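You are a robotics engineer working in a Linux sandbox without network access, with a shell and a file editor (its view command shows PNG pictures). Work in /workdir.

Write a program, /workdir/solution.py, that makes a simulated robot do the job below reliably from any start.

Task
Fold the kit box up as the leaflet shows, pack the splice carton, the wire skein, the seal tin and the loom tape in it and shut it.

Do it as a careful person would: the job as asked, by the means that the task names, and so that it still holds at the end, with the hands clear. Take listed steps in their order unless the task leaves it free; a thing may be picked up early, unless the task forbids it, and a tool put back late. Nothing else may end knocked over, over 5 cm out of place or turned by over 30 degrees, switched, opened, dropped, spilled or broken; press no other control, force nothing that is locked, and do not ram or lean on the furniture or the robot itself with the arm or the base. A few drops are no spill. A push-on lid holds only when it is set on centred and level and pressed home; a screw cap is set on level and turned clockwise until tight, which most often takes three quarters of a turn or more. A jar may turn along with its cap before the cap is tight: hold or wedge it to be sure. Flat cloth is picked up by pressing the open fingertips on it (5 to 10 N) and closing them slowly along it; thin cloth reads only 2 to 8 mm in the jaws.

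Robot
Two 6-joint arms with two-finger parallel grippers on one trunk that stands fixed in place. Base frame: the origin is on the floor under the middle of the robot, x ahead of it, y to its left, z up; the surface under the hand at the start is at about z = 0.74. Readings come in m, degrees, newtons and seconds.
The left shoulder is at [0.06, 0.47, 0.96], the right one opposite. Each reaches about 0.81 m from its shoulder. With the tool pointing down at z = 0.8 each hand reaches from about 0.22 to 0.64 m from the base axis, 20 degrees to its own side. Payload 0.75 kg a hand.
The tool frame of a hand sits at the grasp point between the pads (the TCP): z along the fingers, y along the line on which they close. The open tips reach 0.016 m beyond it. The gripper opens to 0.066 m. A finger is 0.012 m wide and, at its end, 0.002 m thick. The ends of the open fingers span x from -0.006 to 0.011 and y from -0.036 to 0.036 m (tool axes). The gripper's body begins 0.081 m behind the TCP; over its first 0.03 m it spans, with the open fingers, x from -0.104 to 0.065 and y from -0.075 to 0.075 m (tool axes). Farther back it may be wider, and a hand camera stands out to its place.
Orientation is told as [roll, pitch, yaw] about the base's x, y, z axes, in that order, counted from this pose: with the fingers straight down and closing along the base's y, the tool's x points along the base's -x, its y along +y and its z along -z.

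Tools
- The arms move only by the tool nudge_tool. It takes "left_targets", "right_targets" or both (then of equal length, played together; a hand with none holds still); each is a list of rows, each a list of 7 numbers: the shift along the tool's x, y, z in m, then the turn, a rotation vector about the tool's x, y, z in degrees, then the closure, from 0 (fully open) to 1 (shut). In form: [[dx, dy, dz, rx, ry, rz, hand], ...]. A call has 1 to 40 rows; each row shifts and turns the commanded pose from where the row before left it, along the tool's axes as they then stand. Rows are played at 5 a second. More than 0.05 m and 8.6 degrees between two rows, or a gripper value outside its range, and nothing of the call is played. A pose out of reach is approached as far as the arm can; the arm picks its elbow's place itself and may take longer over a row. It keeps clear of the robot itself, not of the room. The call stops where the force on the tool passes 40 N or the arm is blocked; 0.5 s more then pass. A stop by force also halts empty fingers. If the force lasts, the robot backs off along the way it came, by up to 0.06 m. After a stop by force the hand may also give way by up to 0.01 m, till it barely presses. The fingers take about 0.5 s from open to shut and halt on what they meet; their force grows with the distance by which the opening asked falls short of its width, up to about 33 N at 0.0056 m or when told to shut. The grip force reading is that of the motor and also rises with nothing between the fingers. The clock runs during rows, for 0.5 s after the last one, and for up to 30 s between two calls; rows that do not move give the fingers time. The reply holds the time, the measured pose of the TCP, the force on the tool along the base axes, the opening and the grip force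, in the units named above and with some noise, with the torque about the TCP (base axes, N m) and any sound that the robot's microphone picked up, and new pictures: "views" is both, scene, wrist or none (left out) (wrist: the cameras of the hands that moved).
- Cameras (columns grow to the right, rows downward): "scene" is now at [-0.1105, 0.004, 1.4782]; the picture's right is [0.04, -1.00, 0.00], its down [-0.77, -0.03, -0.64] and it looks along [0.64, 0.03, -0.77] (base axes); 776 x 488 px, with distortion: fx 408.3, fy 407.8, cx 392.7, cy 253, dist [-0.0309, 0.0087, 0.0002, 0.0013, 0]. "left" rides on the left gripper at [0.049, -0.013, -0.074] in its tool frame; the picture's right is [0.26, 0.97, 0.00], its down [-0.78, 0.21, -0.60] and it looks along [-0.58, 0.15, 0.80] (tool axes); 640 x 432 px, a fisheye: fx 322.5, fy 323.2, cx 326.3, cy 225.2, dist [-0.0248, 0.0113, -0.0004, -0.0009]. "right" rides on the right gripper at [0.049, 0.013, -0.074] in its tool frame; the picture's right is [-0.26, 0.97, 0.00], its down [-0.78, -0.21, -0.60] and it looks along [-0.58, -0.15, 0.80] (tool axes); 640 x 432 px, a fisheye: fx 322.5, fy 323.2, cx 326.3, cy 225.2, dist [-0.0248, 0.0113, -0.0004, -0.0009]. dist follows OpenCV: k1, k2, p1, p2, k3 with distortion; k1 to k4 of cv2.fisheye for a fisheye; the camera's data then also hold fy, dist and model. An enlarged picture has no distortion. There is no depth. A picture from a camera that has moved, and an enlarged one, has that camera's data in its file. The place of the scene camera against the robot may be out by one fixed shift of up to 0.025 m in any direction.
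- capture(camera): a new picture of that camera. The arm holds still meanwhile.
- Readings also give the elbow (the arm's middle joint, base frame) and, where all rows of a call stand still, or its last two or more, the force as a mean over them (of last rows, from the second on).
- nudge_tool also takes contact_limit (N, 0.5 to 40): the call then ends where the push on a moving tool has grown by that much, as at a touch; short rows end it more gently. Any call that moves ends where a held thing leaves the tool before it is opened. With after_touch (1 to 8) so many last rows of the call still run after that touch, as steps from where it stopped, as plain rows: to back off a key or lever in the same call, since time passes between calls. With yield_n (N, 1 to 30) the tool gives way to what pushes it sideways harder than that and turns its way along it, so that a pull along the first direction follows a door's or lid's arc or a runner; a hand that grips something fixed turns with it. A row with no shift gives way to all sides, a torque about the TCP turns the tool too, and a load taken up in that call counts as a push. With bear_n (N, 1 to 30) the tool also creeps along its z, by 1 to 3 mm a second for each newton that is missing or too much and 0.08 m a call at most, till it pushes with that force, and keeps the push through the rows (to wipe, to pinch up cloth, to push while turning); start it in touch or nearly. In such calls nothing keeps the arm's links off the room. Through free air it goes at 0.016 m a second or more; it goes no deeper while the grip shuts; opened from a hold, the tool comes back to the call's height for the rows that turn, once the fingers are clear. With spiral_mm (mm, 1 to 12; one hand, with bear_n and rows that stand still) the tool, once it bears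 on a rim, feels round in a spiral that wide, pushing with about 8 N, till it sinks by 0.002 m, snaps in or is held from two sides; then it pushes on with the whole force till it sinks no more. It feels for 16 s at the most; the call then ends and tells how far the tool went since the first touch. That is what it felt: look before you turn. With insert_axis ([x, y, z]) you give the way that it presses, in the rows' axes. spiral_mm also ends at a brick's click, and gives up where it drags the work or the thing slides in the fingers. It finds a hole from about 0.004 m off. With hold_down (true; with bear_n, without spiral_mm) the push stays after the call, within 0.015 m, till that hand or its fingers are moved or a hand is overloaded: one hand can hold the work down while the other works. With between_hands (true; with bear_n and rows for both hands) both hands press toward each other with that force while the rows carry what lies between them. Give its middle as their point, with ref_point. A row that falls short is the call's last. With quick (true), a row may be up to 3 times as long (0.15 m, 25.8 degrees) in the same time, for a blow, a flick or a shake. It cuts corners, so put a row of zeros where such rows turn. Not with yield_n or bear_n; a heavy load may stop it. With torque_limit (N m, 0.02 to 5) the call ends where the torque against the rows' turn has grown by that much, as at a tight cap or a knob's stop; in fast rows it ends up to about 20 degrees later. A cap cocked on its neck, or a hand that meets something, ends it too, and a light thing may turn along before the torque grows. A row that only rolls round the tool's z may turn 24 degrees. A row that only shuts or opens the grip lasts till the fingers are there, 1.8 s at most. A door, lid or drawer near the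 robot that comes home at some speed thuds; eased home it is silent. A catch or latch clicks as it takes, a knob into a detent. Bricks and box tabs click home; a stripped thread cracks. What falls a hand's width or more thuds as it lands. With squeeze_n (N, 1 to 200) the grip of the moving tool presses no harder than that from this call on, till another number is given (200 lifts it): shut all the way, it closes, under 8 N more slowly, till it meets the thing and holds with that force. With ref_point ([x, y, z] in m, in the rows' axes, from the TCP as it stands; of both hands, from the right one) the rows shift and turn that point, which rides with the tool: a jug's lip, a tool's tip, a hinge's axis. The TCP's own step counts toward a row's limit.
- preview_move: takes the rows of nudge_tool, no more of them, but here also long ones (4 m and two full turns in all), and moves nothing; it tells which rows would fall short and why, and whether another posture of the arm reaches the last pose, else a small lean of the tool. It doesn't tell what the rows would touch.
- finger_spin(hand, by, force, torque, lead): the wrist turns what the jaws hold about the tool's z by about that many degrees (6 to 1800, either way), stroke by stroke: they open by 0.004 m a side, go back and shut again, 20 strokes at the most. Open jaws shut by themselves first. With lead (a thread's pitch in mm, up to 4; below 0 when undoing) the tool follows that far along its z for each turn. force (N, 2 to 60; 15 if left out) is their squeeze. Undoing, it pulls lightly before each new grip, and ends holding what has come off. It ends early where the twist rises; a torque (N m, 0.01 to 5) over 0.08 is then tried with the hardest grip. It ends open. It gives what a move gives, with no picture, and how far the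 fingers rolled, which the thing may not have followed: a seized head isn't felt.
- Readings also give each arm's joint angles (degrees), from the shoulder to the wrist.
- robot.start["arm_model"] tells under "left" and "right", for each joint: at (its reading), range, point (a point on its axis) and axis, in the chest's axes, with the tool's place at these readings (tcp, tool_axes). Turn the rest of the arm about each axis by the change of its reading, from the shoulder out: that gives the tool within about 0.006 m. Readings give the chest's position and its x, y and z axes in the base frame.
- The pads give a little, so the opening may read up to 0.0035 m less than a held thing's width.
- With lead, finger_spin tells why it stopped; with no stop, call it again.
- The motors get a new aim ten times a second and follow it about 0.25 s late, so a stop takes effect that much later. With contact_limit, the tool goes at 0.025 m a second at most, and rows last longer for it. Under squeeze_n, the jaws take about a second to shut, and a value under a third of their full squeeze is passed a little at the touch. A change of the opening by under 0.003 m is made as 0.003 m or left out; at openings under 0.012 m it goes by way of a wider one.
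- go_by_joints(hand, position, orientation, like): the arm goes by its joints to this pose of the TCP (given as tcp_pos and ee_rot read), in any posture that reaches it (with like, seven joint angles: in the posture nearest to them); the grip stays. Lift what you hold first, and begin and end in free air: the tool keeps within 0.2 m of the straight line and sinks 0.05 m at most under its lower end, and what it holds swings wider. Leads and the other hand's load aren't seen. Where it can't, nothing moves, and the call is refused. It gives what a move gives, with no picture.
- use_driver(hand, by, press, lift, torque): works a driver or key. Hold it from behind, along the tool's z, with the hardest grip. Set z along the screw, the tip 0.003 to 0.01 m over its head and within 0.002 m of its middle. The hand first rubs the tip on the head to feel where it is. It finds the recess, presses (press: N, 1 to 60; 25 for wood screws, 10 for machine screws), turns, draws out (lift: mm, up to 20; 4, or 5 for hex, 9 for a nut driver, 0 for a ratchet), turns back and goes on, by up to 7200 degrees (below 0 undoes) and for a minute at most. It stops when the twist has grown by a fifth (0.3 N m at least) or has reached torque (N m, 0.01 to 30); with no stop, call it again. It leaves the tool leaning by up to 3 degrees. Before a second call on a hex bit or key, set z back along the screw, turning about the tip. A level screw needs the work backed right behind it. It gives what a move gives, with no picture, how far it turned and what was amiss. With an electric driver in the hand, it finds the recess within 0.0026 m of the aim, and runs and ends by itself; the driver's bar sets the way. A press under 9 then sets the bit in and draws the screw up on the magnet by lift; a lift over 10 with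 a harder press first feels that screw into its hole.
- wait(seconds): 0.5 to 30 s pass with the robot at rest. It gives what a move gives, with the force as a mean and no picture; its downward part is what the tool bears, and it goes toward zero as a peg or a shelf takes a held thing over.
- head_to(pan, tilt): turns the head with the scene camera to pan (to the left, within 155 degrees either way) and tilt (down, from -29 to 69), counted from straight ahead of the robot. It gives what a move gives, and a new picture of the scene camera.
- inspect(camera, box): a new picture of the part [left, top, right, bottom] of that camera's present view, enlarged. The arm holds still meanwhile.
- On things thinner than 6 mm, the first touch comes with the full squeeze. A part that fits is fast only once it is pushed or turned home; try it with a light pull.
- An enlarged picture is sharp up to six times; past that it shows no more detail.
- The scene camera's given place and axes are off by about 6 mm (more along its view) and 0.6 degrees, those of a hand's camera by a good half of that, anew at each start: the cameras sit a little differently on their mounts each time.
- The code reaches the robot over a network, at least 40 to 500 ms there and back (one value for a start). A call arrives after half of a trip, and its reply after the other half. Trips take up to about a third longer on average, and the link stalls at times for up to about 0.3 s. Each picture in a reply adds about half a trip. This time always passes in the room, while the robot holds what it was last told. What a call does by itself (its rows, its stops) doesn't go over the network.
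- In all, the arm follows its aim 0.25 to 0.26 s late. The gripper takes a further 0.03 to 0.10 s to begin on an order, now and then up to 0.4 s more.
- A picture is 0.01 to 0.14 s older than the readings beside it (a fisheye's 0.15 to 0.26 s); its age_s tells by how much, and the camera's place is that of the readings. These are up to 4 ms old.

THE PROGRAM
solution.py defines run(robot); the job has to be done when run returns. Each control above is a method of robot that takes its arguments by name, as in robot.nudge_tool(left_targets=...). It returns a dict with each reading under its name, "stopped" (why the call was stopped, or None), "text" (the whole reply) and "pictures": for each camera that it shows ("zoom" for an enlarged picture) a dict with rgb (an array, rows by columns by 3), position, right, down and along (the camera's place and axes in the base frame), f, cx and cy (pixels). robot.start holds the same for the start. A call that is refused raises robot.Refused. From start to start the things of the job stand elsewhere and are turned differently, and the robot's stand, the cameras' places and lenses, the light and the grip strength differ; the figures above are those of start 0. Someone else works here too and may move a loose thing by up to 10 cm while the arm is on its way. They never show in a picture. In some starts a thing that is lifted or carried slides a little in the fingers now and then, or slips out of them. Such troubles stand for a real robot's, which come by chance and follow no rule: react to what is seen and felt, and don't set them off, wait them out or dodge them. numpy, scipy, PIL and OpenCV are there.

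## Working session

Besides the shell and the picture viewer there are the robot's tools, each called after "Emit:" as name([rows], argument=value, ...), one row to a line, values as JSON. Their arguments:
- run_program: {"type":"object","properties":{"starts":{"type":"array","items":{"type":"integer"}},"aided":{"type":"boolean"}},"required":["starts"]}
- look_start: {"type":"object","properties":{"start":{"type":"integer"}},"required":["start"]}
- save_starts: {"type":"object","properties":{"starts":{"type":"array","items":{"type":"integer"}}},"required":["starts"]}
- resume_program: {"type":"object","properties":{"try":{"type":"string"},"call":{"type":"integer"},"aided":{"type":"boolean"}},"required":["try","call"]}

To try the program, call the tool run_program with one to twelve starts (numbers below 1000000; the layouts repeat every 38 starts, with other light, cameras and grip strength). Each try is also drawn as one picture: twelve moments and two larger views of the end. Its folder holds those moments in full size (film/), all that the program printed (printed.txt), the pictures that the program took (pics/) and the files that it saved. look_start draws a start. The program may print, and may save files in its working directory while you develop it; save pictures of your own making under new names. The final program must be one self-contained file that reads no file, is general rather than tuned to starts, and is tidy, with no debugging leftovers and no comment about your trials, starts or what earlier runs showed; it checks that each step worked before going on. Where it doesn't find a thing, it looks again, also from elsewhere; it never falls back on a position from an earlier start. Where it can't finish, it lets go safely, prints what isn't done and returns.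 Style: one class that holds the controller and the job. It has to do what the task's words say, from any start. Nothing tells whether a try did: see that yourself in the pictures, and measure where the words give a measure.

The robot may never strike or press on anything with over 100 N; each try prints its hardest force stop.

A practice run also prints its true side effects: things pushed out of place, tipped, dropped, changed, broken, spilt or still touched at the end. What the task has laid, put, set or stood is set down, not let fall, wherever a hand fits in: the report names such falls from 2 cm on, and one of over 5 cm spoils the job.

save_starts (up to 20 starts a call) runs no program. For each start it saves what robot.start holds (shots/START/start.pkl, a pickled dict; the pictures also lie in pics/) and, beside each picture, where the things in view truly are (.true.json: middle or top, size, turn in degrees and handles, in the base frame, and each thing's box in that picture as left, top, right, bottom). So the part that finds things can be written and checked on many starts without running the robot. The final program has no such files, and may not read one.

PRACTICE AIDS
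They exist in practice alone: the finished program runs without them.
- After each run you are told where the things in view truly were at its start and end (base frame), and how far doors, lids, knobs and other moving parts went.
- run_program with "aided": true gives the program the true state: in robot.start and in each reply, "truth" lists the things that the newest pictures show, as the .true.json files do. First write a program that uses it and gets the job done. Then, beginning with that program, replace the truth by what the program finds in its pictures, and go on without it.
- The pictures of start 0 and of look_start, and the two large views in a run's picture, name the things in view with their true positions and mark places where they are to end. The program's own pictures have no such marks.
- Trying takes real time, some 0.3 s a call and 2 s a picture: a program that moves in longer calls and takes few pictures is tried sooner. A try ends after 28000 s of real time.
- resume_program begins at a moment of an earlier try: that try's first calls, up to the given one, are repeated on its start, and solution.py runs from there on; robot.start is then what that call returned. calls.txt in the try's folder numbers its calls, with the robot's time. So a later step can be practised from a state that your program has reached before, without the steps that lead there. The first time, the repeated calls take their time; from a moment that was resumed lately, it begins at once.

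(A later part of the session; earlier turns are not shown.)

```bash
cd /workdir && wc -l src/*.py && cat src/g_job.py
```

```text
  255 src/a_geom.py
  177 src/b_vision.py
  200 src/c_motion.py
  141 src/d_look.py
  312 src/e_fold.py
  120 src/f_things.py
  237 src/g_job.py
  100 src/z_dev.py
 1542 total

    # ------------------------------------------------------------------------------------- job

    def stand(self, work):
        """Where the box stands for each part of the work: in reach of both hands, and far enough from the table's edge."""
        s = self.mirror[1, 1]
        inset, least, most, y, yaw = {'near side': (128, 402, 500, -50 * s, 0), 'tray': (125, 402, 430, -50 * s, 0),
                                      'lid': (100, 410, 450, 80 * s, 0), 'packing': (85, 400, 450, -50, 25 * s),
                                      'shutting': (90, 410, 450, -20 * s, 0)}[work]
        return {'x': np.clip(self.edge + inset, least, most), 'y': y, 'yaw': yaw}

    def astray(self, work):
        return max(abs(self.box[key] - value) * (4 if key == 'yaw' else 1) for key, value in self.stand(work).items())

    def clear_space(self):
        """Sets aside the things that lie where the blank and the hands have to pass."""
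        tray = self.stand('tray')
        axes, origin = self.frame(tray)
        x, y, _ = np.moveaxis((GRID - origin) @ axes, -1, 0)
        needed = abs(x) < np.interp(y, (-311, -310, -60, -40, 490, 500, 610, 611), (-1, 250, 250, 170, 170, 60, 60, -1))
        for share in np.linspace(0, 1, 8):
            axes, origin = self.frame({key: value + share * (self.box[key] - value) for key, value in tray.items()})
            needed |= off_blank((GRID - origin) @ axes) < 5
        self.find_things()
        for name, thing in THINGS.items():
            place, radius = self.places[name], thing.body.length / 2
            away = distances(place)
            if (needed & (away < radius)).any():
                room = distance_transform_edt(self.table & ~needed, CELL)
                for other in set(THINGS) - {name}:
                    room = np.minimum(room, distances(self.places[other]) - THINGS[other].body.length / 2 - 20)
                far = distances(self.arm['left' if place[1] > 0 else 'right'].shoulder)
                cost = away + 8 * np.maximum(abs(far - 430) - 140, 0) + 40 * np.maximum(radius + 12 - room, 0)
                self.carry(name, self.local(GRID.reshape(-1, 3)[cost.argmin()] + TABLE_Z * Z), range(0, 360, 30))

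    def backed_spot(self, x, y):
        """This point of the blank or, where it lies too near the table's edge or the trunk, one farther in."""
        axes, origin = self.frame()
        spots = np.array([(x, y, CARD)] + [(70, share * y, CARD) for share in (1, 0.75, 0.35)])
        return max(spots, key=lambda spot: min((origin + axes @ spot)[0], max(self.edge + 35, 285)))

    def centre_box(self, work, *creases):
        """Slides the box to where it stands for that work, with the fingertips of one hand on each end."""
        for leeway in (14, 14, 20, 28):
            self.park(*HANDS)
            self.look(*creases)
            if self.astray(work) < leeway:
                return
            spots = {self.front: self.backed_spot(0, -40 if self.box['front wall'] > 12 else -165), self.rear: self.backed_spot(30, 210)}
            for hand, spot in spots.items():
                self.hold(hand, *spot[:2], self.pressing(hand, spot).axes, 8)
            beyond = {key: value + 0.25 * (value - self.box[key]) for key, value in self.stand(work).items()}  # the box trails
            self.follow({hand: partial(self.pressing, hand, spot, 8) for hand, spot in spots.items()}, beyond, 10, 1)
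            for hand in HANDS:
                self.withdraw(hand, 80 * Z)
            self.box.update(self.stand(work))
        raise RuntimeError('the box does not slide into place')

    def work(self, hand, creases, next_move, tries):
        """Looks at the creases and makes the move that next_move picks for what is seen, until it picks none."""
        for left in range(tries, -1, -1):
            self.look(*creases)
            move = next_move()
            if move is None:
                return
            if left:
                move()
                self.park(hand)
        raise RuntimeError(f'the {creases[0]} does not take its fold')

    def raise_side(self, side):
        def next_move():
            if self.box[side] > 79:
                return None
            if self.box[side] > 16:
                return partial(self.push_over, self.front, side, -70 * Y, stance, 148)
            if self.box[ear] > 15:
                return partial(self.lever_side, self.front, side, ear)
            return partial(self.scoop_ear, self.front, ear, 2 + s * next(spots))

        s, ear, spots = PANELS[side].out[0], side.replace('side', 'front ear'), cycle((113, 113, 118, 110))
        stance = [(55, -s * 90, -s * 6, 18 + 7 * s), (88, -s * 18, 0, 8), (120, -s * 18, 0, 8), (145, -s * 35, 0, 5)]
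        self.centre_box('tray' if s > 0 else side, side, ear)
        self.hold(self.rear, -s * 15, 25, tool(70, 10, -27))
        self.work(self.front, (side, ear), next_move, 7)
        self.withdraw(self.rear, 100 * Z)

    def turn_ears(self, hand, stances, least, angle):
        def next_move():
            return next((partial(self.push_ear, hand, ear, axes, angle) for ear, axes in stances.items() if self.box[ear] < least), None)

        self.work(hand, (*stances, *SIDES), next_move, 4)

    def turn_back_ears(self):
        self.centre_box('tray', *SIDES, *EARS)
        self.hold(self.front, 0, -50, tool(-70, 10, 25))
        self.turn_ears(self.rear, {'far back ear': tool(0, 12, -15), 'near back ear': tool(0, 0, -10)}, 80, 160)
        self.withdraw(self.front, 100 * Z)

    def fold_front(self):
        """Turns the front ears in and rolls the front wall over them."""
        def roll():
            self.roll_front(self.front)
            self.seat_tabs(self.front)
            self.park(self.front)
            self.look(*FRONT)
            if self.box['front wall'] > 82:
                self.press_wall(self.front)

        def next_move():
            if self.box['front wall'] > 82 and self.clicks:
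                return None
            if self.box['front wall'] < 14:
                return partial(self.scoop_front, self.front)
            return roll

        self.centre_box('tray', *SIDES, *EARS, *FRONT)
        self.hold(self.rear, 0, 55, tool(70, 10, -22), 13)
        if self.box['front wall'] < 14:
            self.turn_ears(self.front, dict.fromkeys(EARS[:2], tool(0, 0, 8)), 74, 150)
        self.work(self.front, (*FRONT, *SIDES), next_move, 7)
        self.withdraw(self.rear, 100 * Z)

    def fold_lid(self):
        """Stands the back wall up and turns the wings and the flap in, while one hand holds the box."""
        def next_move():
            bent, raised = [wing for wing in WINGS if self.box[wing] > 30], self.box['back wall'] + self.box['lid'] > 25
            loose = [wing for wing in WINGS if self.box[wing] < 84]
            if bent == WINGS and loose:
                return partial(self.flatten_wing, loose[0], 174)
            if not raised:
                return self.raise_lid
            for wing in WINGS:
                if wing not in bent:
                    s = PANELS[wing].out[0]
                    return partial(self.bend, self.rear, wing, s * 110 * X + 293 * Y, turn(Z * -10 * s) @ level, {wing: 100}, {wing: 54})
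            if self.box['flap'] < 38:
                return partial(self.bend, self.rear, 'flap', 346 * Y - 20 * X, level,
                               dict(zip(COVER, (35, 12, 100))), dict(zip(COVER, (40, 14, 54))))
            return None

        level = turn(X * -90) @ tool(0)
        self.park(*HANDS)
        self.look()
        self.grip_front()
        self.work(self.rear, (*COVER, *WINGS), next_move, 12)
        self.leave_box('packing')

    def pack(self):
        """Sets each thing on the box's floor, clear of where the wings and the flap come down."""
        for _ in range(4):
            self.find_things()
            self.look(*COVER)
            slipped, self.carried = self.carried, None
            unpacked = [name for name, thing in THINGS.items()
                        if name == slipped or abs(self.local(solid(thing.body, self.places[name]))[:, :2] - (0, 3)).max() > 85]
            if not unpacked:
                return
            for name in unpacked:
                self.put_box('packing')
                self.carry(name, self.free_slot(name), (90, -90))
        raise RuntimeError('not all things lie in the box')

    def free_slot(self, name):
        """The thing's slot or, where another lies in the way, the nearest free place on the box's floor."""
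        length, width = THINGS[name].body[:2]
        x, y = np.meshgrid(np.linspace(-1, 1, 45) * (74 - width / 2), np.linspace(-1, 1, 45) * (78 - length / 2))
        spots = np.c_[x.ravel(), y.ravel() + 4, np.full(x.size, CARD)]
        others = self.local(np.vstack([np.linspace(ring, ring.mean(0), 3).reshape(-1, 3) for ring in (
            solid(THINGS[other].body, place) for other, place in self.places.items() if other != name)]))
        apart = np.maximum(abs(spots[:, None] - others)[..., :2] - (0, (length - width) / 2), 0)
        room = np.linalg.norm(apart, axis=2).min(1) - width / 2
        wish = self.mirror @ np.r_[THINGS[name].slot, CARD] + 4 * Y
        return spots[np.argmin(np.linalg.norm(spots - wish, axis=1) + 30 * np.maximum(9 - room, 0))]

    def put_box(self, work):
        """Looks at the folded box and, while it is open, slides it to where it stands for that work."""
        self.park(*HANDS)
        self.look(*COVER)
        if self.astray(work) > 24 and self.box['back wall'] + self.box['lid'] < 120:
            self.grip_front()
            self.leave_box(work)
            self.look(*COVER)

    def shut(self):
        for left in (2, 1, 0):
            self.put_box('shutting')
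            if self.box['back wall'] + self.box['lid'] > 175:
                return
            if left:
                self.lower_lid()
                self.tuck_flap()
        raise RuntimeError('the lid does not stay shut')

    def let_go(self):
        """Sets down what a hand carries, opens the fingers and draws both hands clear."""
        for hand in (self.rear, self.front):
            with suppress(RuntimeError, self.robot.Refused):
                self.wait(1)
                if self.holds(hand):
                    way = self.way_of(hand)
                    self.move(hand, [way._replace(point=np.r_[way.point[:2], GRIP_HEIGHT + CARD])], contact_limit=10)
            with suppress(RuntimeError, self.robot.Refused):
                way = self.way_of(hand)
                if way.point[2] < 225:
                    gap = 1000 * self.reading[hand + '_finger_gap']
                    self.move(hand, [Way(way.point, way.axes, min(OPEN, gap + 22) if gap > 1 else 0)], settle=3, squeeze_n=200)
                    self.withdraw(hand, -60 * way.axes[:, 2], 40 * Z)
        with suppress(RuntimeError, self.robot.Refused):
            self.park(*HANDS)

    def steps(self):
        return {'finding the blank': self.calibrate,
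                'making room': self.clear_space,
                'raising the far side': partial(self.raise_side, 'far side'),
                'raising the near side': partial(self.raise_side, 'near side'),
                'turning the back ears in': self.turn_back_ears,
                'rolling the front wall over its ears': self.fold_front,
                'folding the lid': self.fold_lid,
                'packing the things': self.pack,
                'shutting the box': self.shut}

    def run(self):
        to_do = self.steps()
        for title, step in list(to_do.items()):
            for _ in range(4):
                try:
                    step()
                    del to_do[title]
                    break
                except (RuntimeError, self.robot.Refused) as trouble:
                    print(f'Trouble in {title}: {trouble}.')
                    self.let_go()
            else:
                print(f'Not done: {", ".join(to_do)}.')
                return
        print('The box is folded, packed and shut.')
```

```bash
cd /workdir && cat dev/mk2.py dev/ed.py; cat src/z_dev.py; cat dev/mock3.py
```

```text
import sys,pickle,glob,os
L=[]
for run,call in zip(sys.argv[1::2],sys.argv[2::2]):
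    f=open(glob.glob(f'/workdir/runs/{run}/states.pkl')[0],'rb'); S={}
    while f.peek(1): S.update(pickle.load(f))
    L.append(S[int(call)])
st=pickle.dumps(L).hex() if L else ''
src=''.join(open(f).read() for f in sorted(glob.glob('/workdir/src/[a-x]_*.py')))
open('/workdir/solution.py','w').write(src+f'\nSTATE="{st}"\n'+open('/workdir/src/z_dev.py').read()+sys.stdin.read())
import runpy; runpy.run_path('/workdir/solution.py'); print('built')
def sub(f,*pairs):
    import glob
    f=glob.glob(f'/workdir/src/{f}_*')[0] if len(f)==1 else f; s=open(f).read()
    for a,b in zip(pairs[::2],pairs[1::2]):
        assert s.count(a)==1,(f,a,s.count(a)); s=s.replace(a,b)
    open(f,'w').write(s)
def redef(text):
    """Replaces the function or method that text defines."""
    import glob,re
    text=text.strip('\n')+'\n'; head=re.match(r'( *)def \w+\(',text)
    for f in sorted(glob.glob('/workdir/src/[a-x]_*')):
        s=open(f).read(); m=re.search('^'+re.escape(head[0])+r'.*\n(?:\n*'+head[1]+r' +.*\n)*',s,re.M)
        if m: open(f,'w').write(s[:m.start()]+text+s[m.end():]); return
    raise SystemExit('no '+head[0])


import pickle, copy, json, sys
np.set_printoptions(precision=1,suppress=True,linewidth=200)
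def short(n): return ''.join(w[0] for w in n.split()[:-1])+n.split()[-1][:1 if ' ' in n else 2].upper()+('i' if 'wing' in n else '')
class Counter:
    def __init__(s,robot,job,n): s.r=robot; s.job=job; s.n=n; s.start=robot.start; s.Refused=robot.Refused; s.last=robot.start
    def __getattr__(s,name):
        def f(**kw):
            s.n+=1; s.last=getattr(s.r,name)(**kw); return s.last
        return f
class Dev(BoxJob):
    verbose=True; clicks=0; carried=None
    def __init__(s,robot,start=None):
        st=min(pickle.loads(bytes.fromhex(STATE)),key=lambda t:sum(np.linalg.norm((lambda f:f[0]-f[1]@TIP)(forward(Arm(*t['arm_'][h]),t['meas'][h]))-1000*np.array(robot.start[h+'_tcp_pos'])) for h in HANDS)) if STATE else None
        robot=Counter(robot,s,st['n'] if st else 0)
        if st:
            s.__dict__.update(st); s.robot=robot; s.reading=robot.start; s.scene=s.scene_ and View({**s.scene_[0],'rgb':np.zeros((488,776,3),'u1')},*s.scene_[1:])
            s.aim={h:Aim(*a) for h,a in s.aim_.items()}
            if s.edge: s.table=(GRID[...,0]>s.edge)&(GRID[...,0]<s.leaflet)&(abs(GRID[...,1])<500)
        else:
            super().__init__(robot); s.shown={}; s.cam0={k:v for k,v in robot.start['pictures']['scene'].items() if k!='rgb'}
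        s.states={}; s.log=[]
    def save(s):
        s.meas={h:s.read_joints(h) for h in HANDS}; s.scene_=s.scene and ({k:v for k,v in s.scene.picture.items() if k!='rgb'},*s.scene[1:]); s.aim_={h:tuple(a) for h,a in s.aim.items()}; s.n=s.robot.n; s.states[s.n]=copy.deepcopy({k:v for k,v in s.__dict__.items() if k not in('robot','reading','states','log','verbose','arm','aim','scene','table')}); s.states[s.n]['arm_']={h:tuple(a) for h,a in s.arm.items()}; f=open('states.pkl','ab'); pickle.dump({s.n:s.states.pop(s.n)},f); f.close()
    def __getattr__(s,k):
        if k=='arm': s.arm={h:Arm(*a) for h,a in s.__dict__['arm_'].items()}; return s.arm
        raise AttributeError(k)
    def truth(s):
        T=s.robot.last.get('truth') or []; b=[t for t in T if t['name']=='kit box']; m=s.mirror[1,1]; out={}; piv=[]
        for t in T:
            if 'now' in t and t['name'].startswith('kit box'):
                n=t['name'][8:].replace('left','near' if m>0 else 'far').replace('right','far' if m>0 else 'near').replace('lid ',''); out[n]=t['now']; piv.append((n,np.array(t['pivot'])*1000))
        K=(['x','y','yaw'] if b else [])+[k for k in('back wall','lid') if k not in out and ('flap' in out or 'lid' in out)]
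        if K:
            old={**s.box,**{k:v for k,v in s.shown.items() if k in CREASES}}
            def res(v):
                box={**old,**out,**dict(zip(K,v))}; A,o=s.frame(box)
                return np.concatenate([[(box[k]-old[k])/30 for k in K]]+([o+A@on_panel(box,'floor',NONE)-np.array(b[0]['centre'])*1000,[(v[2]-b[0]['yaw']+90)%180-90]] if b else [])+[o+A@on_panel(box,n,PANELS[n].hinge)-p for n,p in piv if PANELS[n].parent=='floor' or n in('lid','flap')])
            out.update(zip(K,map(float,least_squares(res,[old[k] for k in K]).x)))
            if b: out['tilt']=b[0]['tilt']
        return out
    def say(s,*txt):
        with open('trace.txt','a') as f: print(s.robot.n,*txt,file=f)
    def note(s,txt):
        t=s.truth(); ch={k:v for k,v in t.items() if abs(v-s.shown.get(k,0))>1.4}; s.shown.update(ch)
        s.say(txt,'|',' '.join(f'{short(k)}={v:.0f}' for k,v in ch.items()))
    def play(s,paths,settle=0,**kw):
        try: super().play(paths,settle,**kw)
        finally:
            f=sys._getframe(1)
            while f.f_code.co_name in('move','follow'): f=f.f_back
            txt='  '+f.f_code.co_name[:7]
            for h in paths:
                p=s.way_of(h,s.read_joints(h)).point; I=lambda v:','.join('%d'%round(x) for x in v)
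                txt+=f" {h[0]} {I(p)} e{I(p-s.way_of(h).point)} F{I(s.reading[h+'_wrist_force'])} g{s.reading[h+'_finger_gap']*1000:.1f}"
            for h in HANDS:
                if np.linalg.norm(s.reading[h+'_wrist_force'])>28: txt+=f" !!{h[0]} {np.linalg.norm(s.reading[h+'_wrist_force']):.0f}N"
            extra=[l for l in s.reading['text'].split('\n') if not l.startswith(('left_','right_','time_s','chest','head','left joints','right joints','stops so far'))]
            if extra and 'views' not in kw: txt+=' !!'+str(extra)[:300]
            s.note(txt); s.save()
    def trim(s,h):
        a=s.aim[h]; super().trim(h)
        if a is not s.aim[h]: s.say('trim',h,s.read_joints(h)-a.joints); s.save()
    def wait(s,t): super().wait(t); s.save()
    def fit_box(s,view,creases):
        before=dict(s.box); wrong=super().fit_box(view,creases); t=s.truth()
        s.say('LOOK %.3f'%wrong,' '.join(f'{short(k)}={s.box[k]:.0f}'+(f'({s.box[k]-t[k]:+.0f})' if k in t else '') for k in('x','y','yaw',*creases)))
        pic={**view.picture,'rgb':cv2.imencode('.png',view.picture['rgb'])[1]}
        with open('looks.pkl','ab') as f: pickle.dump(dict(n=s.robot.n,view=(pic,*view[1:]),before=before,after=dict(s.box),creases=creases,truth=t,shown=dict(s.shown),mirror=s.mirror,joints={h:s.read_joints(h)+s.offset[h] for h in HANDS}),f)
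        s.save(); return wrong
    def find_things(s):
        try: super().find_things()
        finally: s.say('THINGS',*[f'{k[-4:]} {v}' for k,v in s.places.items()]); s.save()
    def hand_view(s,hand,*a):
        v=super().hand_view(hand,*a); f=sys._getframe(1)
        if f.f_code.co_name=='aim_at': s.say('SEE',f.f_locals['height'],find_thing(v,f.f_locals['name'],s.places[f.f_locals['name']]))
        return v
    def aim_at(s,hand,name,*a):
        g=super().aim_at(hand,name,*a); s.say('AIM',name,s.places[name],[(t['centre'],t['yaw']) for t in s.robot.last.get('truth') or [] if t['name']==name],'->',g[1].point,'lean %.0f'%(np.arccos(-g[0].axes[2,2]-1e-9)/DEG)); return g
    def map_table(s):
        super().map_table(); s.say('CAL edge',s.edge,'leaflet',s.leaflet.min(),s.offset,s.mount['scene'])
    def let_go(s):
        s.say('TROUBLE',sys.exc_info()[1]); s.troubles+=1
        if s.scene and s.edge: s.pic()
        if s.troubles>s.patience: raise SystemExit
        super().let_go()
    def pic(s,margin=10): s.zoom(np.vstack(s.on_box(s.box,SLABS)),margin); s.note('PIC'); s.save()
    def steps(s):
        def wrap(t,f):
            def g(): s.save(); s.say('STEP',t,'t=%.0f'%s.reading['time_s']); f()
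            return g
        return {t:wrap(t,f) for t,f in list(super().steps().items())[s.part]}
    def go(s,first=0,last=99,patience=2):
        s.part=slice(first,last+1); s.patience=patience; s.troubles=0
        try: s.run()
        except SystemExit: print('gave up at',s.robot.n)
for _n in('scoop_ear','scoop_front','lever_side','push_over','push_ear','roll_front','seat_tabs','press_wall','raise_lid','bend','flatten_wing','lower_lid','tuck_flap','rake','carry'):
    def _f(s,*a,_n=_n,**k): s.say('DO',_n,*[x for x in a if isinstance(x,str) and x not in HANDS]); return getattr(BoxJob,_n)(s,*a,**k)
    setattr(Dev,_n,_f)
"""Kinematic stand-in for the whole job: reach, singularity and clearance checks."""
exec(open('/workdir/dev/env.py').read())
from scipy.spatial import cKDTree
import io,contextlib
def boxpts(x,y,z,st=14):
    g=np.stack(np.meshgrid(*[np.linspace(a,b,int((b-a)/st)+2) for a,b in(x,y,z)],indexing='ij'),-1); m=np.ones(g.shape[:3],bool); m[1:-1,1:-1,1:-1]=0; return g[m]
BD=np.r_[boxpts((-22,22),(-75,75),(-110,-81)),boxpts((-104,0),(-45,45),(-150,-105)),boxpts((30,65),(-30,30),(-100,-70)),boxpts((-28,28),(-35,35),(-225,-110))]-TIP
def fingers(g): return np.array([[sx*(5.5+.36*t if t<70 else 25),sy*(g/2+w),-t] for t in range(25,97,10) for sx in(-1,0,1) for sy in(-1,1) for w in(.1*t,min(2+.46*t,36))])
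LIM=dict(sing=16,hh=20,table=14,box=10,lim=3,elbow=18,plat=10,leaf=10,item=6)
class Rob:
    class Refused(Exception): pass
    rows=0; calls=0
    def reply(s):
        r=dict(s.start); j=s.job
        for h in HANDS:
            p,R,_=forward(j.arm[h],j.aim[h].joints); p=p+Z*max(0,740-p[2]+abs(R[2,1])*j.aim[h].gap/2); r[h+'_tcp_pos']=(p-R@TIP)/1000; r[h+'_ee_rot']=Rotation.from_matrix(R@tool(0)).as_euler('xyz',degrees=True); r[h+'_finger_gap']=max(j.aim[h].gap,j.between)/1000
        return r
    def nudge_tool(s,**kw): s.calls+=1; s.rows+=max(len(kw.get(h+'_targets',[])) for h in HANDS); return s.reply()
    def wait(s,seconds): s.rows+=5*seconds; return s.reply()
class M(BoxJob):
    between=2; cur=None; looks=0
    def calibrate(j):
        j.park(*HANDS); v=as_told(S['pictures']['scene']); sc,*p=find_blank(v); d=POSE[s]-p; j.scene=v._replace(position=v.position+(d[0],d[1],0))
        j.box.update(zip(('x','y','yaw'),POSE[s]))
        if cos(j.box['yaw'])<0: j.mirror,j.front,j.rear=np.diag([1.,-1,1]),'left','right'; j.box['yaw']=j.box['yaw']%360-180
        j.map_table(); j.places={n:np.array([450,-450-40*i,0.]) for i,n in enumerate(THINGS)}; j.places.update({t['name']:np.r_[np.array(t['centre'][:2])*1000,t['yaw']] for t in T if t['name'] in THINGS})
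    def look(j,*c): j.looks+=1
    def find_things(j): j.park(*HANDS)
    def hand_view(j,*a): return None
    def rake(j,h,n): j.cur=n; super().rake(h,n); j.places[n][:2]+=90*unit(j.arm[h].shoulder[:2]-j.places[n][:2]); j.W['raked '+n]=0
    def seat_tabs(j,h): j.clicks+=2; j.between=8.5; super().seat_tabs(h); j.between=2
    def grip_front(j): j.between=8.5; super().grip_front(); j.between=2
    def carry(j,n,*a):
        j.cur=n; j.between=THINGS[n].body.width-2; super().carry(n,*a); j.between=2; j.cur=None
        if len(a[1])>2: j.W['set %s %s'%(n[-4:],j.places[n][:2].astype(int))]=0
    def play(j,paths,*a,**k):
        f=sys._getframe(1)
        while f.f_code.co_name in('move','follow','approach','withdraw','bear'): f=f.f_back
        def low(k,v,who=''):
            if v<LIM[k] and (f.f_code.co_name,k) not in(("flatten_wing","box"),("roll_front","box"),("lever_side","table")): key=f.f_code.co_name+':'+k+who; j.W[key]=min(j.W.get(key,99),round(v))
        A,o=j.frame(); FR={n:panel_frame(j.box,n) for n in PANELS}
        for i in range(max(map(len,paths.values()))):
            C={}
            for h in HANDS:
                q,g,_=paths[h][min(i,len(paths[h])-1)] if h in paths else (j.aim[h].joints,j.aim[h].gap,0); w=j.way_of(h,q); C[h]=w.point+BD@w.axes.T, w.point+fingers(g)@w.axes.T
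                if h in paths:
                    low('sing',q[4]); low('lim',min(np.delete(q-JOINT_LOW,2).min(),(JOINT_HIGH-q).min())); low('elbow',q[2]); low('table',C[h][0][:,2].min())
                    W=o+C[h][0]@A.T; low('plat',np.hypot(np.maximum(W[:,0]-170,0),np.maximum(W[:,2]-830,0)).min())
                    if j.edge:
                        low('leaf',(np.interp(W[:,1],GRID[0,:,1],j.leaflet)-W[:,0]+.65*(W[:,2]-740)).min()*.84)
                        W=o+np.vstack([*C[h],w.point+np.outer([-g/2,g/2],w.axes[:,1])])@A.T; W=W[W[:,2]<790]
                        for n,p in j.places.items():
                            if n!=j.cur and len(W): low('item',cKDTree(solid(THINGS[n].body,p)).query(W)[0].min(),n[-4:])
                    if sys._getframe(1).f_code.co_name!='follow':
                      for n,p in PANELS.items():
                        R,t=FR[n]; L=(C[h][0]-t)@R; low('box',np.linalg.norm(L-np.clip(L,p.outline.min(0),p.outline.max(0)),axis=1).min(),n)
            low('hh',cKDTree(np.vstack(C['left'])).query(np.vstack(C['right']),distance_upper_bound=30)[0].min())
        super().play(paths,*a,**k)
import os
if os.environ.get("X0"):
    M.stand=lambda j,w:{**BoxJob.stand(j,w),**({"x":float(os.environ["X0"])} if w=="tray" else {})}
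    JOINT_HIGH[1]=5; JOINT_LOW[2]=-1
def find_thing(v,n,e=None): return j.places[n].copy()
want=[int(a) for a in sys.argv[1:]] or range(38)
for s,S,T in shots():
    if s not in want: continue
    r=Rob(); r.start=S; j=r.job=M(r); j.W={}; out=io.StringIO()
    with contextlib.redirect_stdout(out): j.run()
    L=out.getvalue().split('\n')
    print(s,'e=%d l=%d'%(j.edge,j.leaflet.min()),'%ds'%(r.rows/5+r.calls*.8+j.looks),'ok' if L[0].startswith('The box is') else L[0],'; '.join(f'{k} {v}' if ':' in k else k for k,v in j.W.items()),flush=True)
```

```bash
cd /workdir && cat src/a_geom.py src/b_vision.py
```

```text
"""Folds the kit box, packs the four things and shuts it.

Lengths are in mm, angles in degrees and forces in N. The box frame has its origin under the middle
of the box's floor, x away from the robot and y toward the lid. Where the lid lies to the robot's
right, that frame is mirrored and the hands swap their parts.
"""
import re
from collections import namedtuple
from contextlib import suppress
from functools import partial
from itertools import combinations, cycle, product

import cv2
import numpy as np
from scipy.ndimage import distance_transform_edt, map_coordinates, minimum_filter1d
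from scipy.optimize import least_squares
from scipy.spatial.transform import Rotation

DEG = np.pi / 180
X, Y, Z = np.eye(3)
NONE = np.zeros(3)
HANDS = ('left', 'right')
TABLE_Z = 740.0


def unit(v):
    return np.asarray(v, float) / np.linalg.norm(v)


def turn(vector):
    """Rotation matrix of a rotation vector."""
    return cv2.Rodrigues(np.asarray(vector, float) * DEG)[0]


def turn_vector(matrix):
    return Rotation.from_matrix(matrix).as_rotvec() / DEG


def sin(angle):
    return np.sin(angle * DEG)


def cos(angle):
    return np.cos(angle * DEG)


def bearing(v):
    return np.arctan2(v[1], v[0]) / DEG


def sweep(start, end, step):
    """Values from just after start to end, at most step apart."""
    return np.linspace(start, end, int(abs(end - start) / step) + 2)[1:]


# ---------------------------------------------------------------------------------------- arms

Arm = namedtuple('Arm', 'shoulder upper fore hand')
Aim = namedtuple('Aim', 'joints gap force sent sense push')  # sent: the joints, led by friction and by the push
Way = namedtuple('Way', 'point axes gap force', defaults=(NONE,))  # point: midway between the tips

OPEN = 66.0
TIP = np.array([2.0, 0.0, 16.0])                            # end of the fingers, from the TCP
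TOOL = np.array([[0, 0, 1], [0, 1, 0], [-1, 0, 0]], float)  # tool axes in the last link
CORNERS = np.array([[x, y, -0.8] for x in (-2.7, 6.5) for y in (-OPEN / 2, OPEN / 2)])  # of the open fingers' ends
BODY = np.array([[x, s * y, z] for s in (-1, 1)              # corners of the gripper's body, from the tips
                 for x, y, z in ((20, 75, -97), (-24, 75, -97), (63, 30, -86), (-106, 45, -121))])
STIFFNESS = np.array([46, 240, 150, 60, 200, 30]) * 1000 * DEG  # N mm per degree
JOINT_LOW = np.array([-170, -175, 12, -170, -100, -170])
JOINT_HIGH = np.array([170, -11, 162, 170, 122, 170])


def forward(arm, joints):
    """Fingertip, tool axes and the fingertip's Jacobian (mm per radian)."""
    frame, point, pivots, axes = np.eye(3), arm.shoulder, [], []
    for axis, angle, length in zip((Z, Y, Y, X, Y, X), joints, (0, arm.upper, arm.fore, 0, 0, arm.hand)):
        pivots.append(point)
        axes.append(frame @ axis)
        frame = frame @ turn(axis * angle)
        point = point + length * frame[:, 0]
    tip = point + frame @ TOOL @ TIP
    return tip, frame @ TOOL, np.cross(axes, tip - np.array(pivots)).T


def to_wrist(arm, tip, axes):
    return tip - axes @ (TIP + arm.hand * Z) - arm.shoulder


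def inverse(arm, tip, axes):
    """Joint angles, elbow up, that put the fingertip there or as near as the arm reaches."""
    wrist = to_wrist(arm, tip, axes)
    a, b, far = arm.upper, arm.fore, np.linalg.norm(wrist)
    rise = np.arcsin(wrist[2] / far) + np.arccos(min(1, (a * a + far * far - b * b) / (2 * a * far)))
    bend = np.arccos(min(1, (far * far - a * a - b * b) / (2 * a * b)))
    rest = (turn(Z * bearing(wrist)) @ turn(Y * (bend - rise) / DEG)).T @ axes @ TOOL.T
    return np.array([bearing(wrist) * DEG, -rise, bend, np.arctan2(rest[1, 0], -rest[2, 0]),
                     np.arccos(np.clip(rest[0, 0], -1, 1)), np.arctan2(rest[0, 1], rest[0, 2])]) / DEG


def lag(arm, joints, sense):
    """How far each joint trails its aim, by friction and sag; sense is the way it last went, from -1 to 1."""
    reach = arm.upper * cos(joints[1]) + arm.fore * cos(joints[1] + joints[2])
    return sense * (0.12, reach / 600, 0.35, 0.22, 0.28, 0.14) + (0, (290 - reach) / 420, 0, 0, 0, 0)


def tool(yaw, lean_x=0, lean_y=0):
    """Axes of a downward tool turned by yaw, then leant so that it points toward +x and +y."""
    slope = np.tan(np.array([lean_x, lean_y]) * DEG)
    steep = max(np.hypot(*slope), 1e-9)
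    lean = np.array([slope[1], -slope[0], 0]) / steep * np.arctan(steep) / DEG
    return turn(lean) @ turn(Z * yaw) @ np.diag([-1.0, 1, -1])


def by_finger(point, axes, side, force=NONE, gap=OPEN):
    """The waypoint that puts one fingertip, the one toward side, at point."""
    return Way(point - np.sign(axes[:, 1] @ side) * axes[:, 1] * gap / 2, axes, gap, force)


def backed(way, distance):
    return way._replace(point=way.point - distance * way.axes[:, 2])


def fouls(way, points, behind):
    """Whether the gripper touches any of the points, from so far behind its fingertips on."""
    x, y, z = ((points - way.point) @ way.axes).T
    fingers = (z > -115) & (abs(x) < np.minimum(10 - 0.36 * z, 35)) & (abs(y) < way.gap / 2 + 5 - 0.46 * z)
    body = (z < np.interp(x, (-40, -30), (-105, -72))) & (abs(x + 21) < 100) & (abs(y) < np.where(abs(x) < 35, 88, 58))
    return ((fingers | body) & (z < -behind)).any()


def astride(first, second, force=NONE):
    """The waypoint that puts the fingertips at two points, from as high as can be."""
    across = unit(second - first)
    down = unit(across * across[2] - Z)
    return Way((first + second) / 2, np.c_[np.cross(across, down), across, down], np.linalg.norm(second - first), force)


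# ----------------------------------------------------------------------------------------- box

Panel = namedtuple('Panel', 'parent hinge out depth outline')
CARD = 2.8


def blank():
    """The panels of the flat blank, each with the middle of its crease and the way out from it."""
    panels = {}

    def add(name, parent, hinge, out, outline):
        hinge, outline = np.r_[hinge, 0.0], np.c_[np.array(outline), np.zeros(len(outline))]
        if cv2.contourArea(outline[:, :2].astype('f4'), True) < 0:
            outline = outline[::-1]
        panels[name] = Panel(parent, hinge, out, ((outline - hinge) @ out).max(), outline)

    def across(name, parent, y0, y1, half0, half1):
        add(name, parent, (0, y0), np.sign(y1) * Y, [(half0, y0), (half1, y1), (-half1, y1), (-half0, y0)])

    across('floor', None, -96.5, 96.6, 91.5, 91.5)
    across('front wall', 'floor', -96.5, -144.5, 93, 93)
    across('wall top', 'front wall', -144.5, -151.3, 88.8, 88.8)
    across('inner wall', 'wall top', -151.3, -196.6, 88.8, 85.8)
    across('back wall', 'floor', 96.6, 144.6, 91.5, 91.5)
    across('lid', 'back wall', 144.6, 327.5, 87.3, 87.3)
    across('flap', 'lid', 327.5, 366.7, 82, 70.5)
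    for side, s in (('near', -1), ('far', 1)):
        for name, parent, hinge, out, outline in (
                ('side', 'floor', (91.5, 0), s * X, [(91.5, -93.2), (139.6, -93.2), (139.6, 93.2), (91.5, 93.2)]),
                ('front ear', side + ' side', (116.4, -93.2), -Y,
                 [(95, -93.2), (137.8, -93.2), (137.8, -132.8), (128, -152.5), (95, -152.5)]),
                ('back ear', side + ' side', (116.4, 93.2), Y,
                 [(95, 93.2), (137.8, 93.2), (137.8, 129), (128, 148), (95, 148)]),
                ('wing', 'lid', (87.3, 235.2), s * X,
                 [(87.3, 150.7), (95.5, 152), (104, 157.3), (112, 166), (120.3, 179), (126.8, 193.7),
                  (126.8, 305), (87.3, 319.7)])):
            add(f'{side} {name}', parent, np.array(hinge) * (s, 1), out, np.array(outline) * (s, 1))
    return panels


PANELS = blank()
CREASES = [name for name in PANELS if name != 'floor']
FLAT = dict.fromkeys(CREASES, 0.0)
FRONT = ['front wall', 'wall top', 'inner wall']
COVER = ['back wall', 'lid', 'flap']
SIDES = ['far side', 'near side']
EARS = ['far front ear', 'near front ear', 'far back ear', 'near back ear']
WINGS = ['far wing', 'near wing']
SURVEY = [(330, 150, 130, 0, 0, 0), (400, 200, 90, 0, -15, 25), (330, 170, 65, 0, 0, 48), (420, 180, 80, 45, 5, 20),
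          (440, 150, 100, 85, 0, 5), (340, 150, 70, 80, 20, 0), (350, 120, 60, 10, 20, 10), (380, 100, 110, -45, 10, 25),
          (420, 100, 90, -75, 0, 30), (410, 130, 150, -10, -15, 20)]  # from where a hand views the blank: place, yaw and leans
WALL_GRIP = Way(np.array([-20, -93, 20.0]), tool(0, 20), 0)


def panel_frame(box, name):
    """Rotation and shift from the flat blank to the box frame; box holds the angle of each crease."""
    panel = PANELS[name]
    if panel.parent is None:
        return np.eye(3), Z * CARD / 2
    rotation, shift = panel_frame(box, panel.parent)
    fold = turn(np.array([panel.out[1], -panel.out[0], 0]) * box[name])
    return rotation @ fold, shift + rotation @ (panel.hinge - fold @ panel.hinge)


def on_panel(box, name, point):
    """Where a point of the flat blank lies on the folded box."""
    rotation, shift = panel_frame(box, name)
    return rotation @ point + shift


def rim(name):
    """Points, 3 mm apart, along the cut edge that comes to face up."""
    outline = PANELS[name].outline
    return np.vstack([np.linspace(a, b, int(np.linalg.norm(b - a) / 3), endpoint=False)
                      for a, b in zip(outline, np.roll(outline, 1, 0)) if min(abs(a[0]), abs(b[0])) > 110])


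def blank_distances():
    """The distance from the flat blank's outline, below zero inside it, on a half-millimetre grid."""
    inside = np.zeros((1200, 1800), 'u1')
    tabs = [np.array([(33, -195), (35, -200), (66, -200), (68, -195)]) * (s, 1) for s in (-1, 1)]
    for outline in tabs + [panel.outline[:, :2] for panel in PANELS.values()]:
        cv2.fillConvexPoly(inside, np.rint(2 * (outline + (300, 360)))[:, ::-1].astype('i4'), 1)
    inside = cv2.morphologyEx(inside, cv2.MORPH_CLOSE, np.ones((15, 15)))
    return (cv2.distanceTransform(1 - inside, cv2.DIST_L2, 0) - cv2.distanceTransform(inside, cv2.DIST_L2, 0) + inside) / 2


BLANK = blank_distances()
SLABS = {name: np.vstack([panel.outline + s * CARD / 2 * Z for s in (-1, 1)]) for name, panel in PANELS.items()}
FACES = {name: np.linspace(*np.linspace(*(np.array([(x, y, 0) for y in np.sort(panel.outline[:, 1])[[0, -1]]])
                                          for x in np.sort(panel.outline[:, 0])[[0, -1]]), 10, axis=1), 10).reshape(-1, 3)
         for name, panel in PANELS.items()}
RIMS = {name: rim(name) for name in SIDES + EARS + WINGS}


def off_blank(points):
    return map_coordinates(BLANK, 2 * np.moveaxis(points[..., :2] + (300, 360), -1, 0), order=1, mode='nearest')


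# -------------------------------------------------------------------------------------- things

GRIP_HEIGHT = 6.0  # of the fingertips over a thing's foot
Shape = namedtuple('Shape', 'length width foot top square', defaults=(False,))
Thing = namedtuple('Thing', 'body colour mark slot squeeze')  # mark: the part that has that colour; slot: its place in the box
THINGS = {'splice carton': Thing(Shape(70, 42, 0, 20, True), 'yellow', Shape(70, 42, 0, 20, True), (34, 36), 10),
          'wire skein': Thing(Shape(100, 46, 0, 18), 'red', Shape(90, 43, 4, 13), (-44, 27), 14),
          'loom tape': Thing(Shape(54, 54, 0, 19), 'card', Shape(38, 38, 19, 19), (46, -40), 14),
          'seal tin': Thing(Shape(51, 51, 0, 19), 'green', Shape(49, 49, 14, 19), (-19, -51), 18)}


def solid(shape, place):
    """Points round the foot and the top of a shape that stands on the table at x, y and yaw."""
    angles = np.arange(0, 360, 15)
    ring = np.c_[cos(angles), sin(angles), 0 * angles]
    if shape.square:
        ring /= abs(ring).max(1, keepdims=True)
    ring = ring * (shape.length / 2, shape.width / 2, 0) @ turn(Z * place[2]).T
    return np.vstack([ring + (*place[:2], TABLE_Z + height) for height in (shape.foot, shape.top)])


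# ------------------------------------------------------------------------------------ pictures

View = namedtuple('View', 'picture position axes')  # axes: the picture's right and down, and the line of sight
CELL = 3.0
GRID = np.moveaxis(np.mgrid[150:900:CELL, -750:750:CELL, 0:1][..., 0], 0, -1)  # the table, seen from above


def distances(place):
    """How far each cell of the table lies from a place."""
    return np.linalg.norm(GRID[..., :2] - place[:2], axis=2)


def as_told(picture):
    axes = Rotation.from_matrix(np.transpose([picture[key] for key in ('right', 'down', 'along')])).as_matrix()
    return View(picture, 1000 * np.array(picture['position']), axes)


def project(view, points):
    """Pixels of points in the base frame."""
    lens, seen = view.picture, (points - view.position) @ view.axes
    flat = seen[..., :2] / np.maximum(seen[..., 2:], 1)
    if lens.get('model') == 'fisheye':
        radius = np.linalg.norm(flat, axis=-1, keepdims=True) + 1e-9
        flat = flat * np.arctan(radius) / radius
    if 'dist' in lens:
        square = (flat ** 2).sum(-1, keepdims=True)
        flat = flat * (1 + square * (lens['dist'][0] + square * lens['dist'][1]))
    return flat * (lens['f'], lens.get('fy', lens['f'])) + (lens['cx'], lens['cy'])


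def rays(lens, pixels):
    """Lines of sight, in the camera's axes."""
    flat = (pixels - (lens['cx'], lens['cy'])) / (lens['f'], lens.get('fy', lens['f']))
    if 'dist' in lens and len(flat):
        model = cv2.fisheye if lens.get('model') == 'fisheye' else cv2
        flat = model.undistortPoints(flat[:, None], np.eye(3), np.array(lens['dist']))[:, 0]
    return np.c_[flat, np.ones(len(flat))]


def sample(image, pixels):
    return map_coordinates(image, [pixels[..., 1], pixels[..., 0]], order=1)


def from_above(view, image, height=0):
    return cv2.remap(image.astype('f4'), project(view, GRID + (TABLE_Z + height) * Z).astype('f4'), None, cv2.INTER_LINEAR)


def colours(picture):
    """Masks of the things' colours. The green table sets the exposure and the white balance."""
    red, green, blue = np.moveaxis(cv2.GaussianBlur(picture['rgb'].astype('f4'), (0, 0), 0.7) + 10, -1, 0)
    table = (red < 0.82 * green) & (red > 0.55 * green) & (blue < green) & (green > 65)
    if table.any():
        gain = [np.median(green[table] / channel[table]) for channel in (red, blue)]
        red, blue = red * gain[0] * 0.69, blue * gain[1] * 0.8
    level = np.median(green[table]) if table.any() else 115
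    light, warm, cool = np.maximum(red, green) / level, np.log(red / green), np.log(blue / green)
    return {'light': light,
            'table': (warm < -0.2) & (warm > -0.58) & (cool < 0) & (cool > -0.4),
            'card': (warm > -0.02) & (warm < 0.6) & (warm - cool > 0.22) & (cool > -0.56) & (light > 0.4),
            'white': (abs(warm - 0.03) < 0.12) & (abs(cool) < 0.12) & (light > 1.2),
            'dark': (warm > -0.17) & (cool > -0.15) & (light < 0.75),
            'yellow': (warm > -0.1) & (warm < 0.6) & (light > 0.7) & ((cool < -0.58) | (green - blue > 0.6 * level)),
            'red': warm > 0.65,
            'green': (warm < -0.3) & (2 * green - red - blue > 0.95 * level)}


def card_edges(picture, count=250):
    """Lines of sight to places where the card's face ends against the table."""
    masks = colours(picture)
    red = cv2.GaussianBlur(picture['rgb'][..., 0], (0, 0), 1)
    rows, columns = np.nonzero(cv2.Canny(red, 30, 60, L2gradient=True))
    inward = np.c_[cv2.Sobel(red, cv2.CV_32F, 1, 0, ksize=7)[rows, columns], cv2.Sobel(red, cv2.CV_32F, 0, 1, ksize=7)[rows, columns]]
    inward /= np.linalg.norm(inward, axis=1, keepdims=True) + 1
    pixels = np.c_[columns, rows]
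    found = np.all([sample(mask.astype('f4'), pixels + step * inward) > 0.5 for mask, steps in
                    ((masks['card'] & (masks['light'] > 0.9), (3, 7, 12)), (masks['table'], (-9, -13))) for step in steps], axis=0)
    return rays(picture, pixels[found][::found.sum() // count + 1])


def tip_corners(pictures, mount):
    """Lines of sight of a hand's camera to the four corners of the open fingers' ends."""
    rows, columns = np.nonzero(np.percentile([colours(picture)['light'] for picture in pictures], 75, axis=0) < 0.7)
    lines = rays(pictures[0], np.c_[columns, rows])
    turned = lines @ turn(mount[3:]).T
    x, y, z = (mount[:3] + turned * (np.sign(turned[:, 1:2]) * OPEN / 2 - mount[1]) / turned[:, 1:2]).T
    near = (abs(x) < 20) & (abs(z) < 35)
    return lines[[np.argmax(np.where(near & (y * corner[1] > 0), z + np.sign(corner[0]) * x, -99)) for corner in CORNERS]]


def seen_from(lines):
    """The place on the tool from which the fingers' corners lie along these lines."""
    across = np.array([np.eye(3) - np.outer(unit(line), unit(line)) for line in lines])
    return np.linalg.solve(across.sum(0), np.einsum('nij,nj->i', across, CORNERS))


def onto_plane(position, directions, height):
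    return position + directions * ((TABLE_Z + height - position[..., 2:]) / np.minimum(directions[..., 2:], -0.05))


def find_blank(view):
    """Place and turn of the flat blank in a picture of the whole table, and how much of it is seen there."""
    card = from_above(view, colours(view.picture)['card'])
    patch = np.moveaxis(np.mgrid[-130:131, -130:131, 0:1][..., 0], 0, -1) * CELL
    fits = []
    for yaw in range(-180, 180, 4):
        off = off_blank(patch @ turn(Z * yaw))
        score = cv2.filter2D(card, -1, (2.0 * (off < 0) - (off < 15)) / (off < 0).sum(), borderType=cv2.BORDER_CONSTANT)
        fits.append((score.max(), *GRID.reshape(-1, 3)[score.argmax(), :2], yaw))
    return max(fits)


def robust_fit(misses, spread, scales):
    """Values, expected within spread of zero, that make misses(values) small; each round forgives less."""
    values = np.zeros(len(spread))
    for scale in scales:
        miss = misses(values)
        slopes = np.array([misses(values + step) - miss for step in np.diag(spread) / 20]) * 20
        weighed = slopes / (1 + (miss / scale) ** 2) ** 2 / (6 * scale) ** 2
        values -= spread * np.linalg.solve(weighed @ slopes.T + np.eye(len(spread)), weighed @ miss + values / spread)
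    return values, misses(values)


def covered(view, solids):
    """The part of the picture that convex solids cover."""
    drawn = np.zeros(view.picture['rgb'].shape[:2], 'u1')
    for points in solids:
        cv2.fillConvexPoly(drawn, cv2.convexHull((16 * project(view, points)).astype('i4')), 1, shift=4)
    return drawn.view(bool)


def climb(score, best, rounds):
    """Improves a dict of values. Each round tries each of its changes by so many steps either way."""
    for changes, step, count in rounds:
        for change in changes:
            best = max(({**best, **{key: best[key] + i * step * share for key, share in change.items()}}
                        for i in sorted(range(-count, count + 1), key=abs)), key=score)
    return best


def fit_mark(view, mask, mark, middle):
    """Place and turn of a shape near middle whose outline is that of the mask, or None."""
    def extent(sights):
        return (onto_plane(view.position, sights, mark.top) @ directions).max(0)

    near = covered(view, [solid(Shape(*[1.5 * mark.length] * 2, mark.foot, mark.top), middle)])
    count, patches = cv2.connectedComponents(mask.astype('u1'))
    inside = np.bincount(patches[near & mask], minlength=count)
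    rows, columns = np.nonzero(((inside > 0.8 * np.bincount(patches.ravel())) & (inside > near.sum() / 100))[patches])
    if len(rows) < 20:
        return None
    directions = np.array([turn(Z * angle)[0] for angle in range(0, 360, 15)]).T
    seen = extent(rays(view.picture, np.c_[columns, rows]) @ view.axes.T)
    fit = min((least_squares(lambda place: extent(solid(mark, place) - view.position) - seen, middle + yaw * Z)
               for yaw in (0, 60, 120)), key=lambda fit: fit.cost)
    return fit.x if abs(fit.fun.mean()) < 5 and fit.fun.std() < mark.length / 25 else None


def find_thing(view, name, expected=None):
    """Place and turn of a thing, or None where the picture does not show it whole."""
    def share(colour, near, far):
        ring = (near <= radius) & (radius < far)
        return cv2.filter2D(from_above(view, masks[colour], mark.top), -1, ring / ring.sum())

    (_, colour, mark, *_), masks = THINGS[name], colours(view.picture)
    radius = np.hypot(*np.mgrid[-20:21, -20:21]) * CELL - mark.length / 2
    score = (share(colour, -99, 0) - share(colour, 4, 10)) * (share('dark', 2, 9) if colour == 'card' else 1)
    if expected is not None:
        score *= distances(expected) < 120
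    for _ in range(4):
        middle = GRID.reshape(-1, 3)[score.argmax()]
        place = fit_mark(view, masks[colour], mark, middle) if score.max() > 0.1 else None
        if place is not None:
            return place
        score *= distances(middle) > 40
    return None
```

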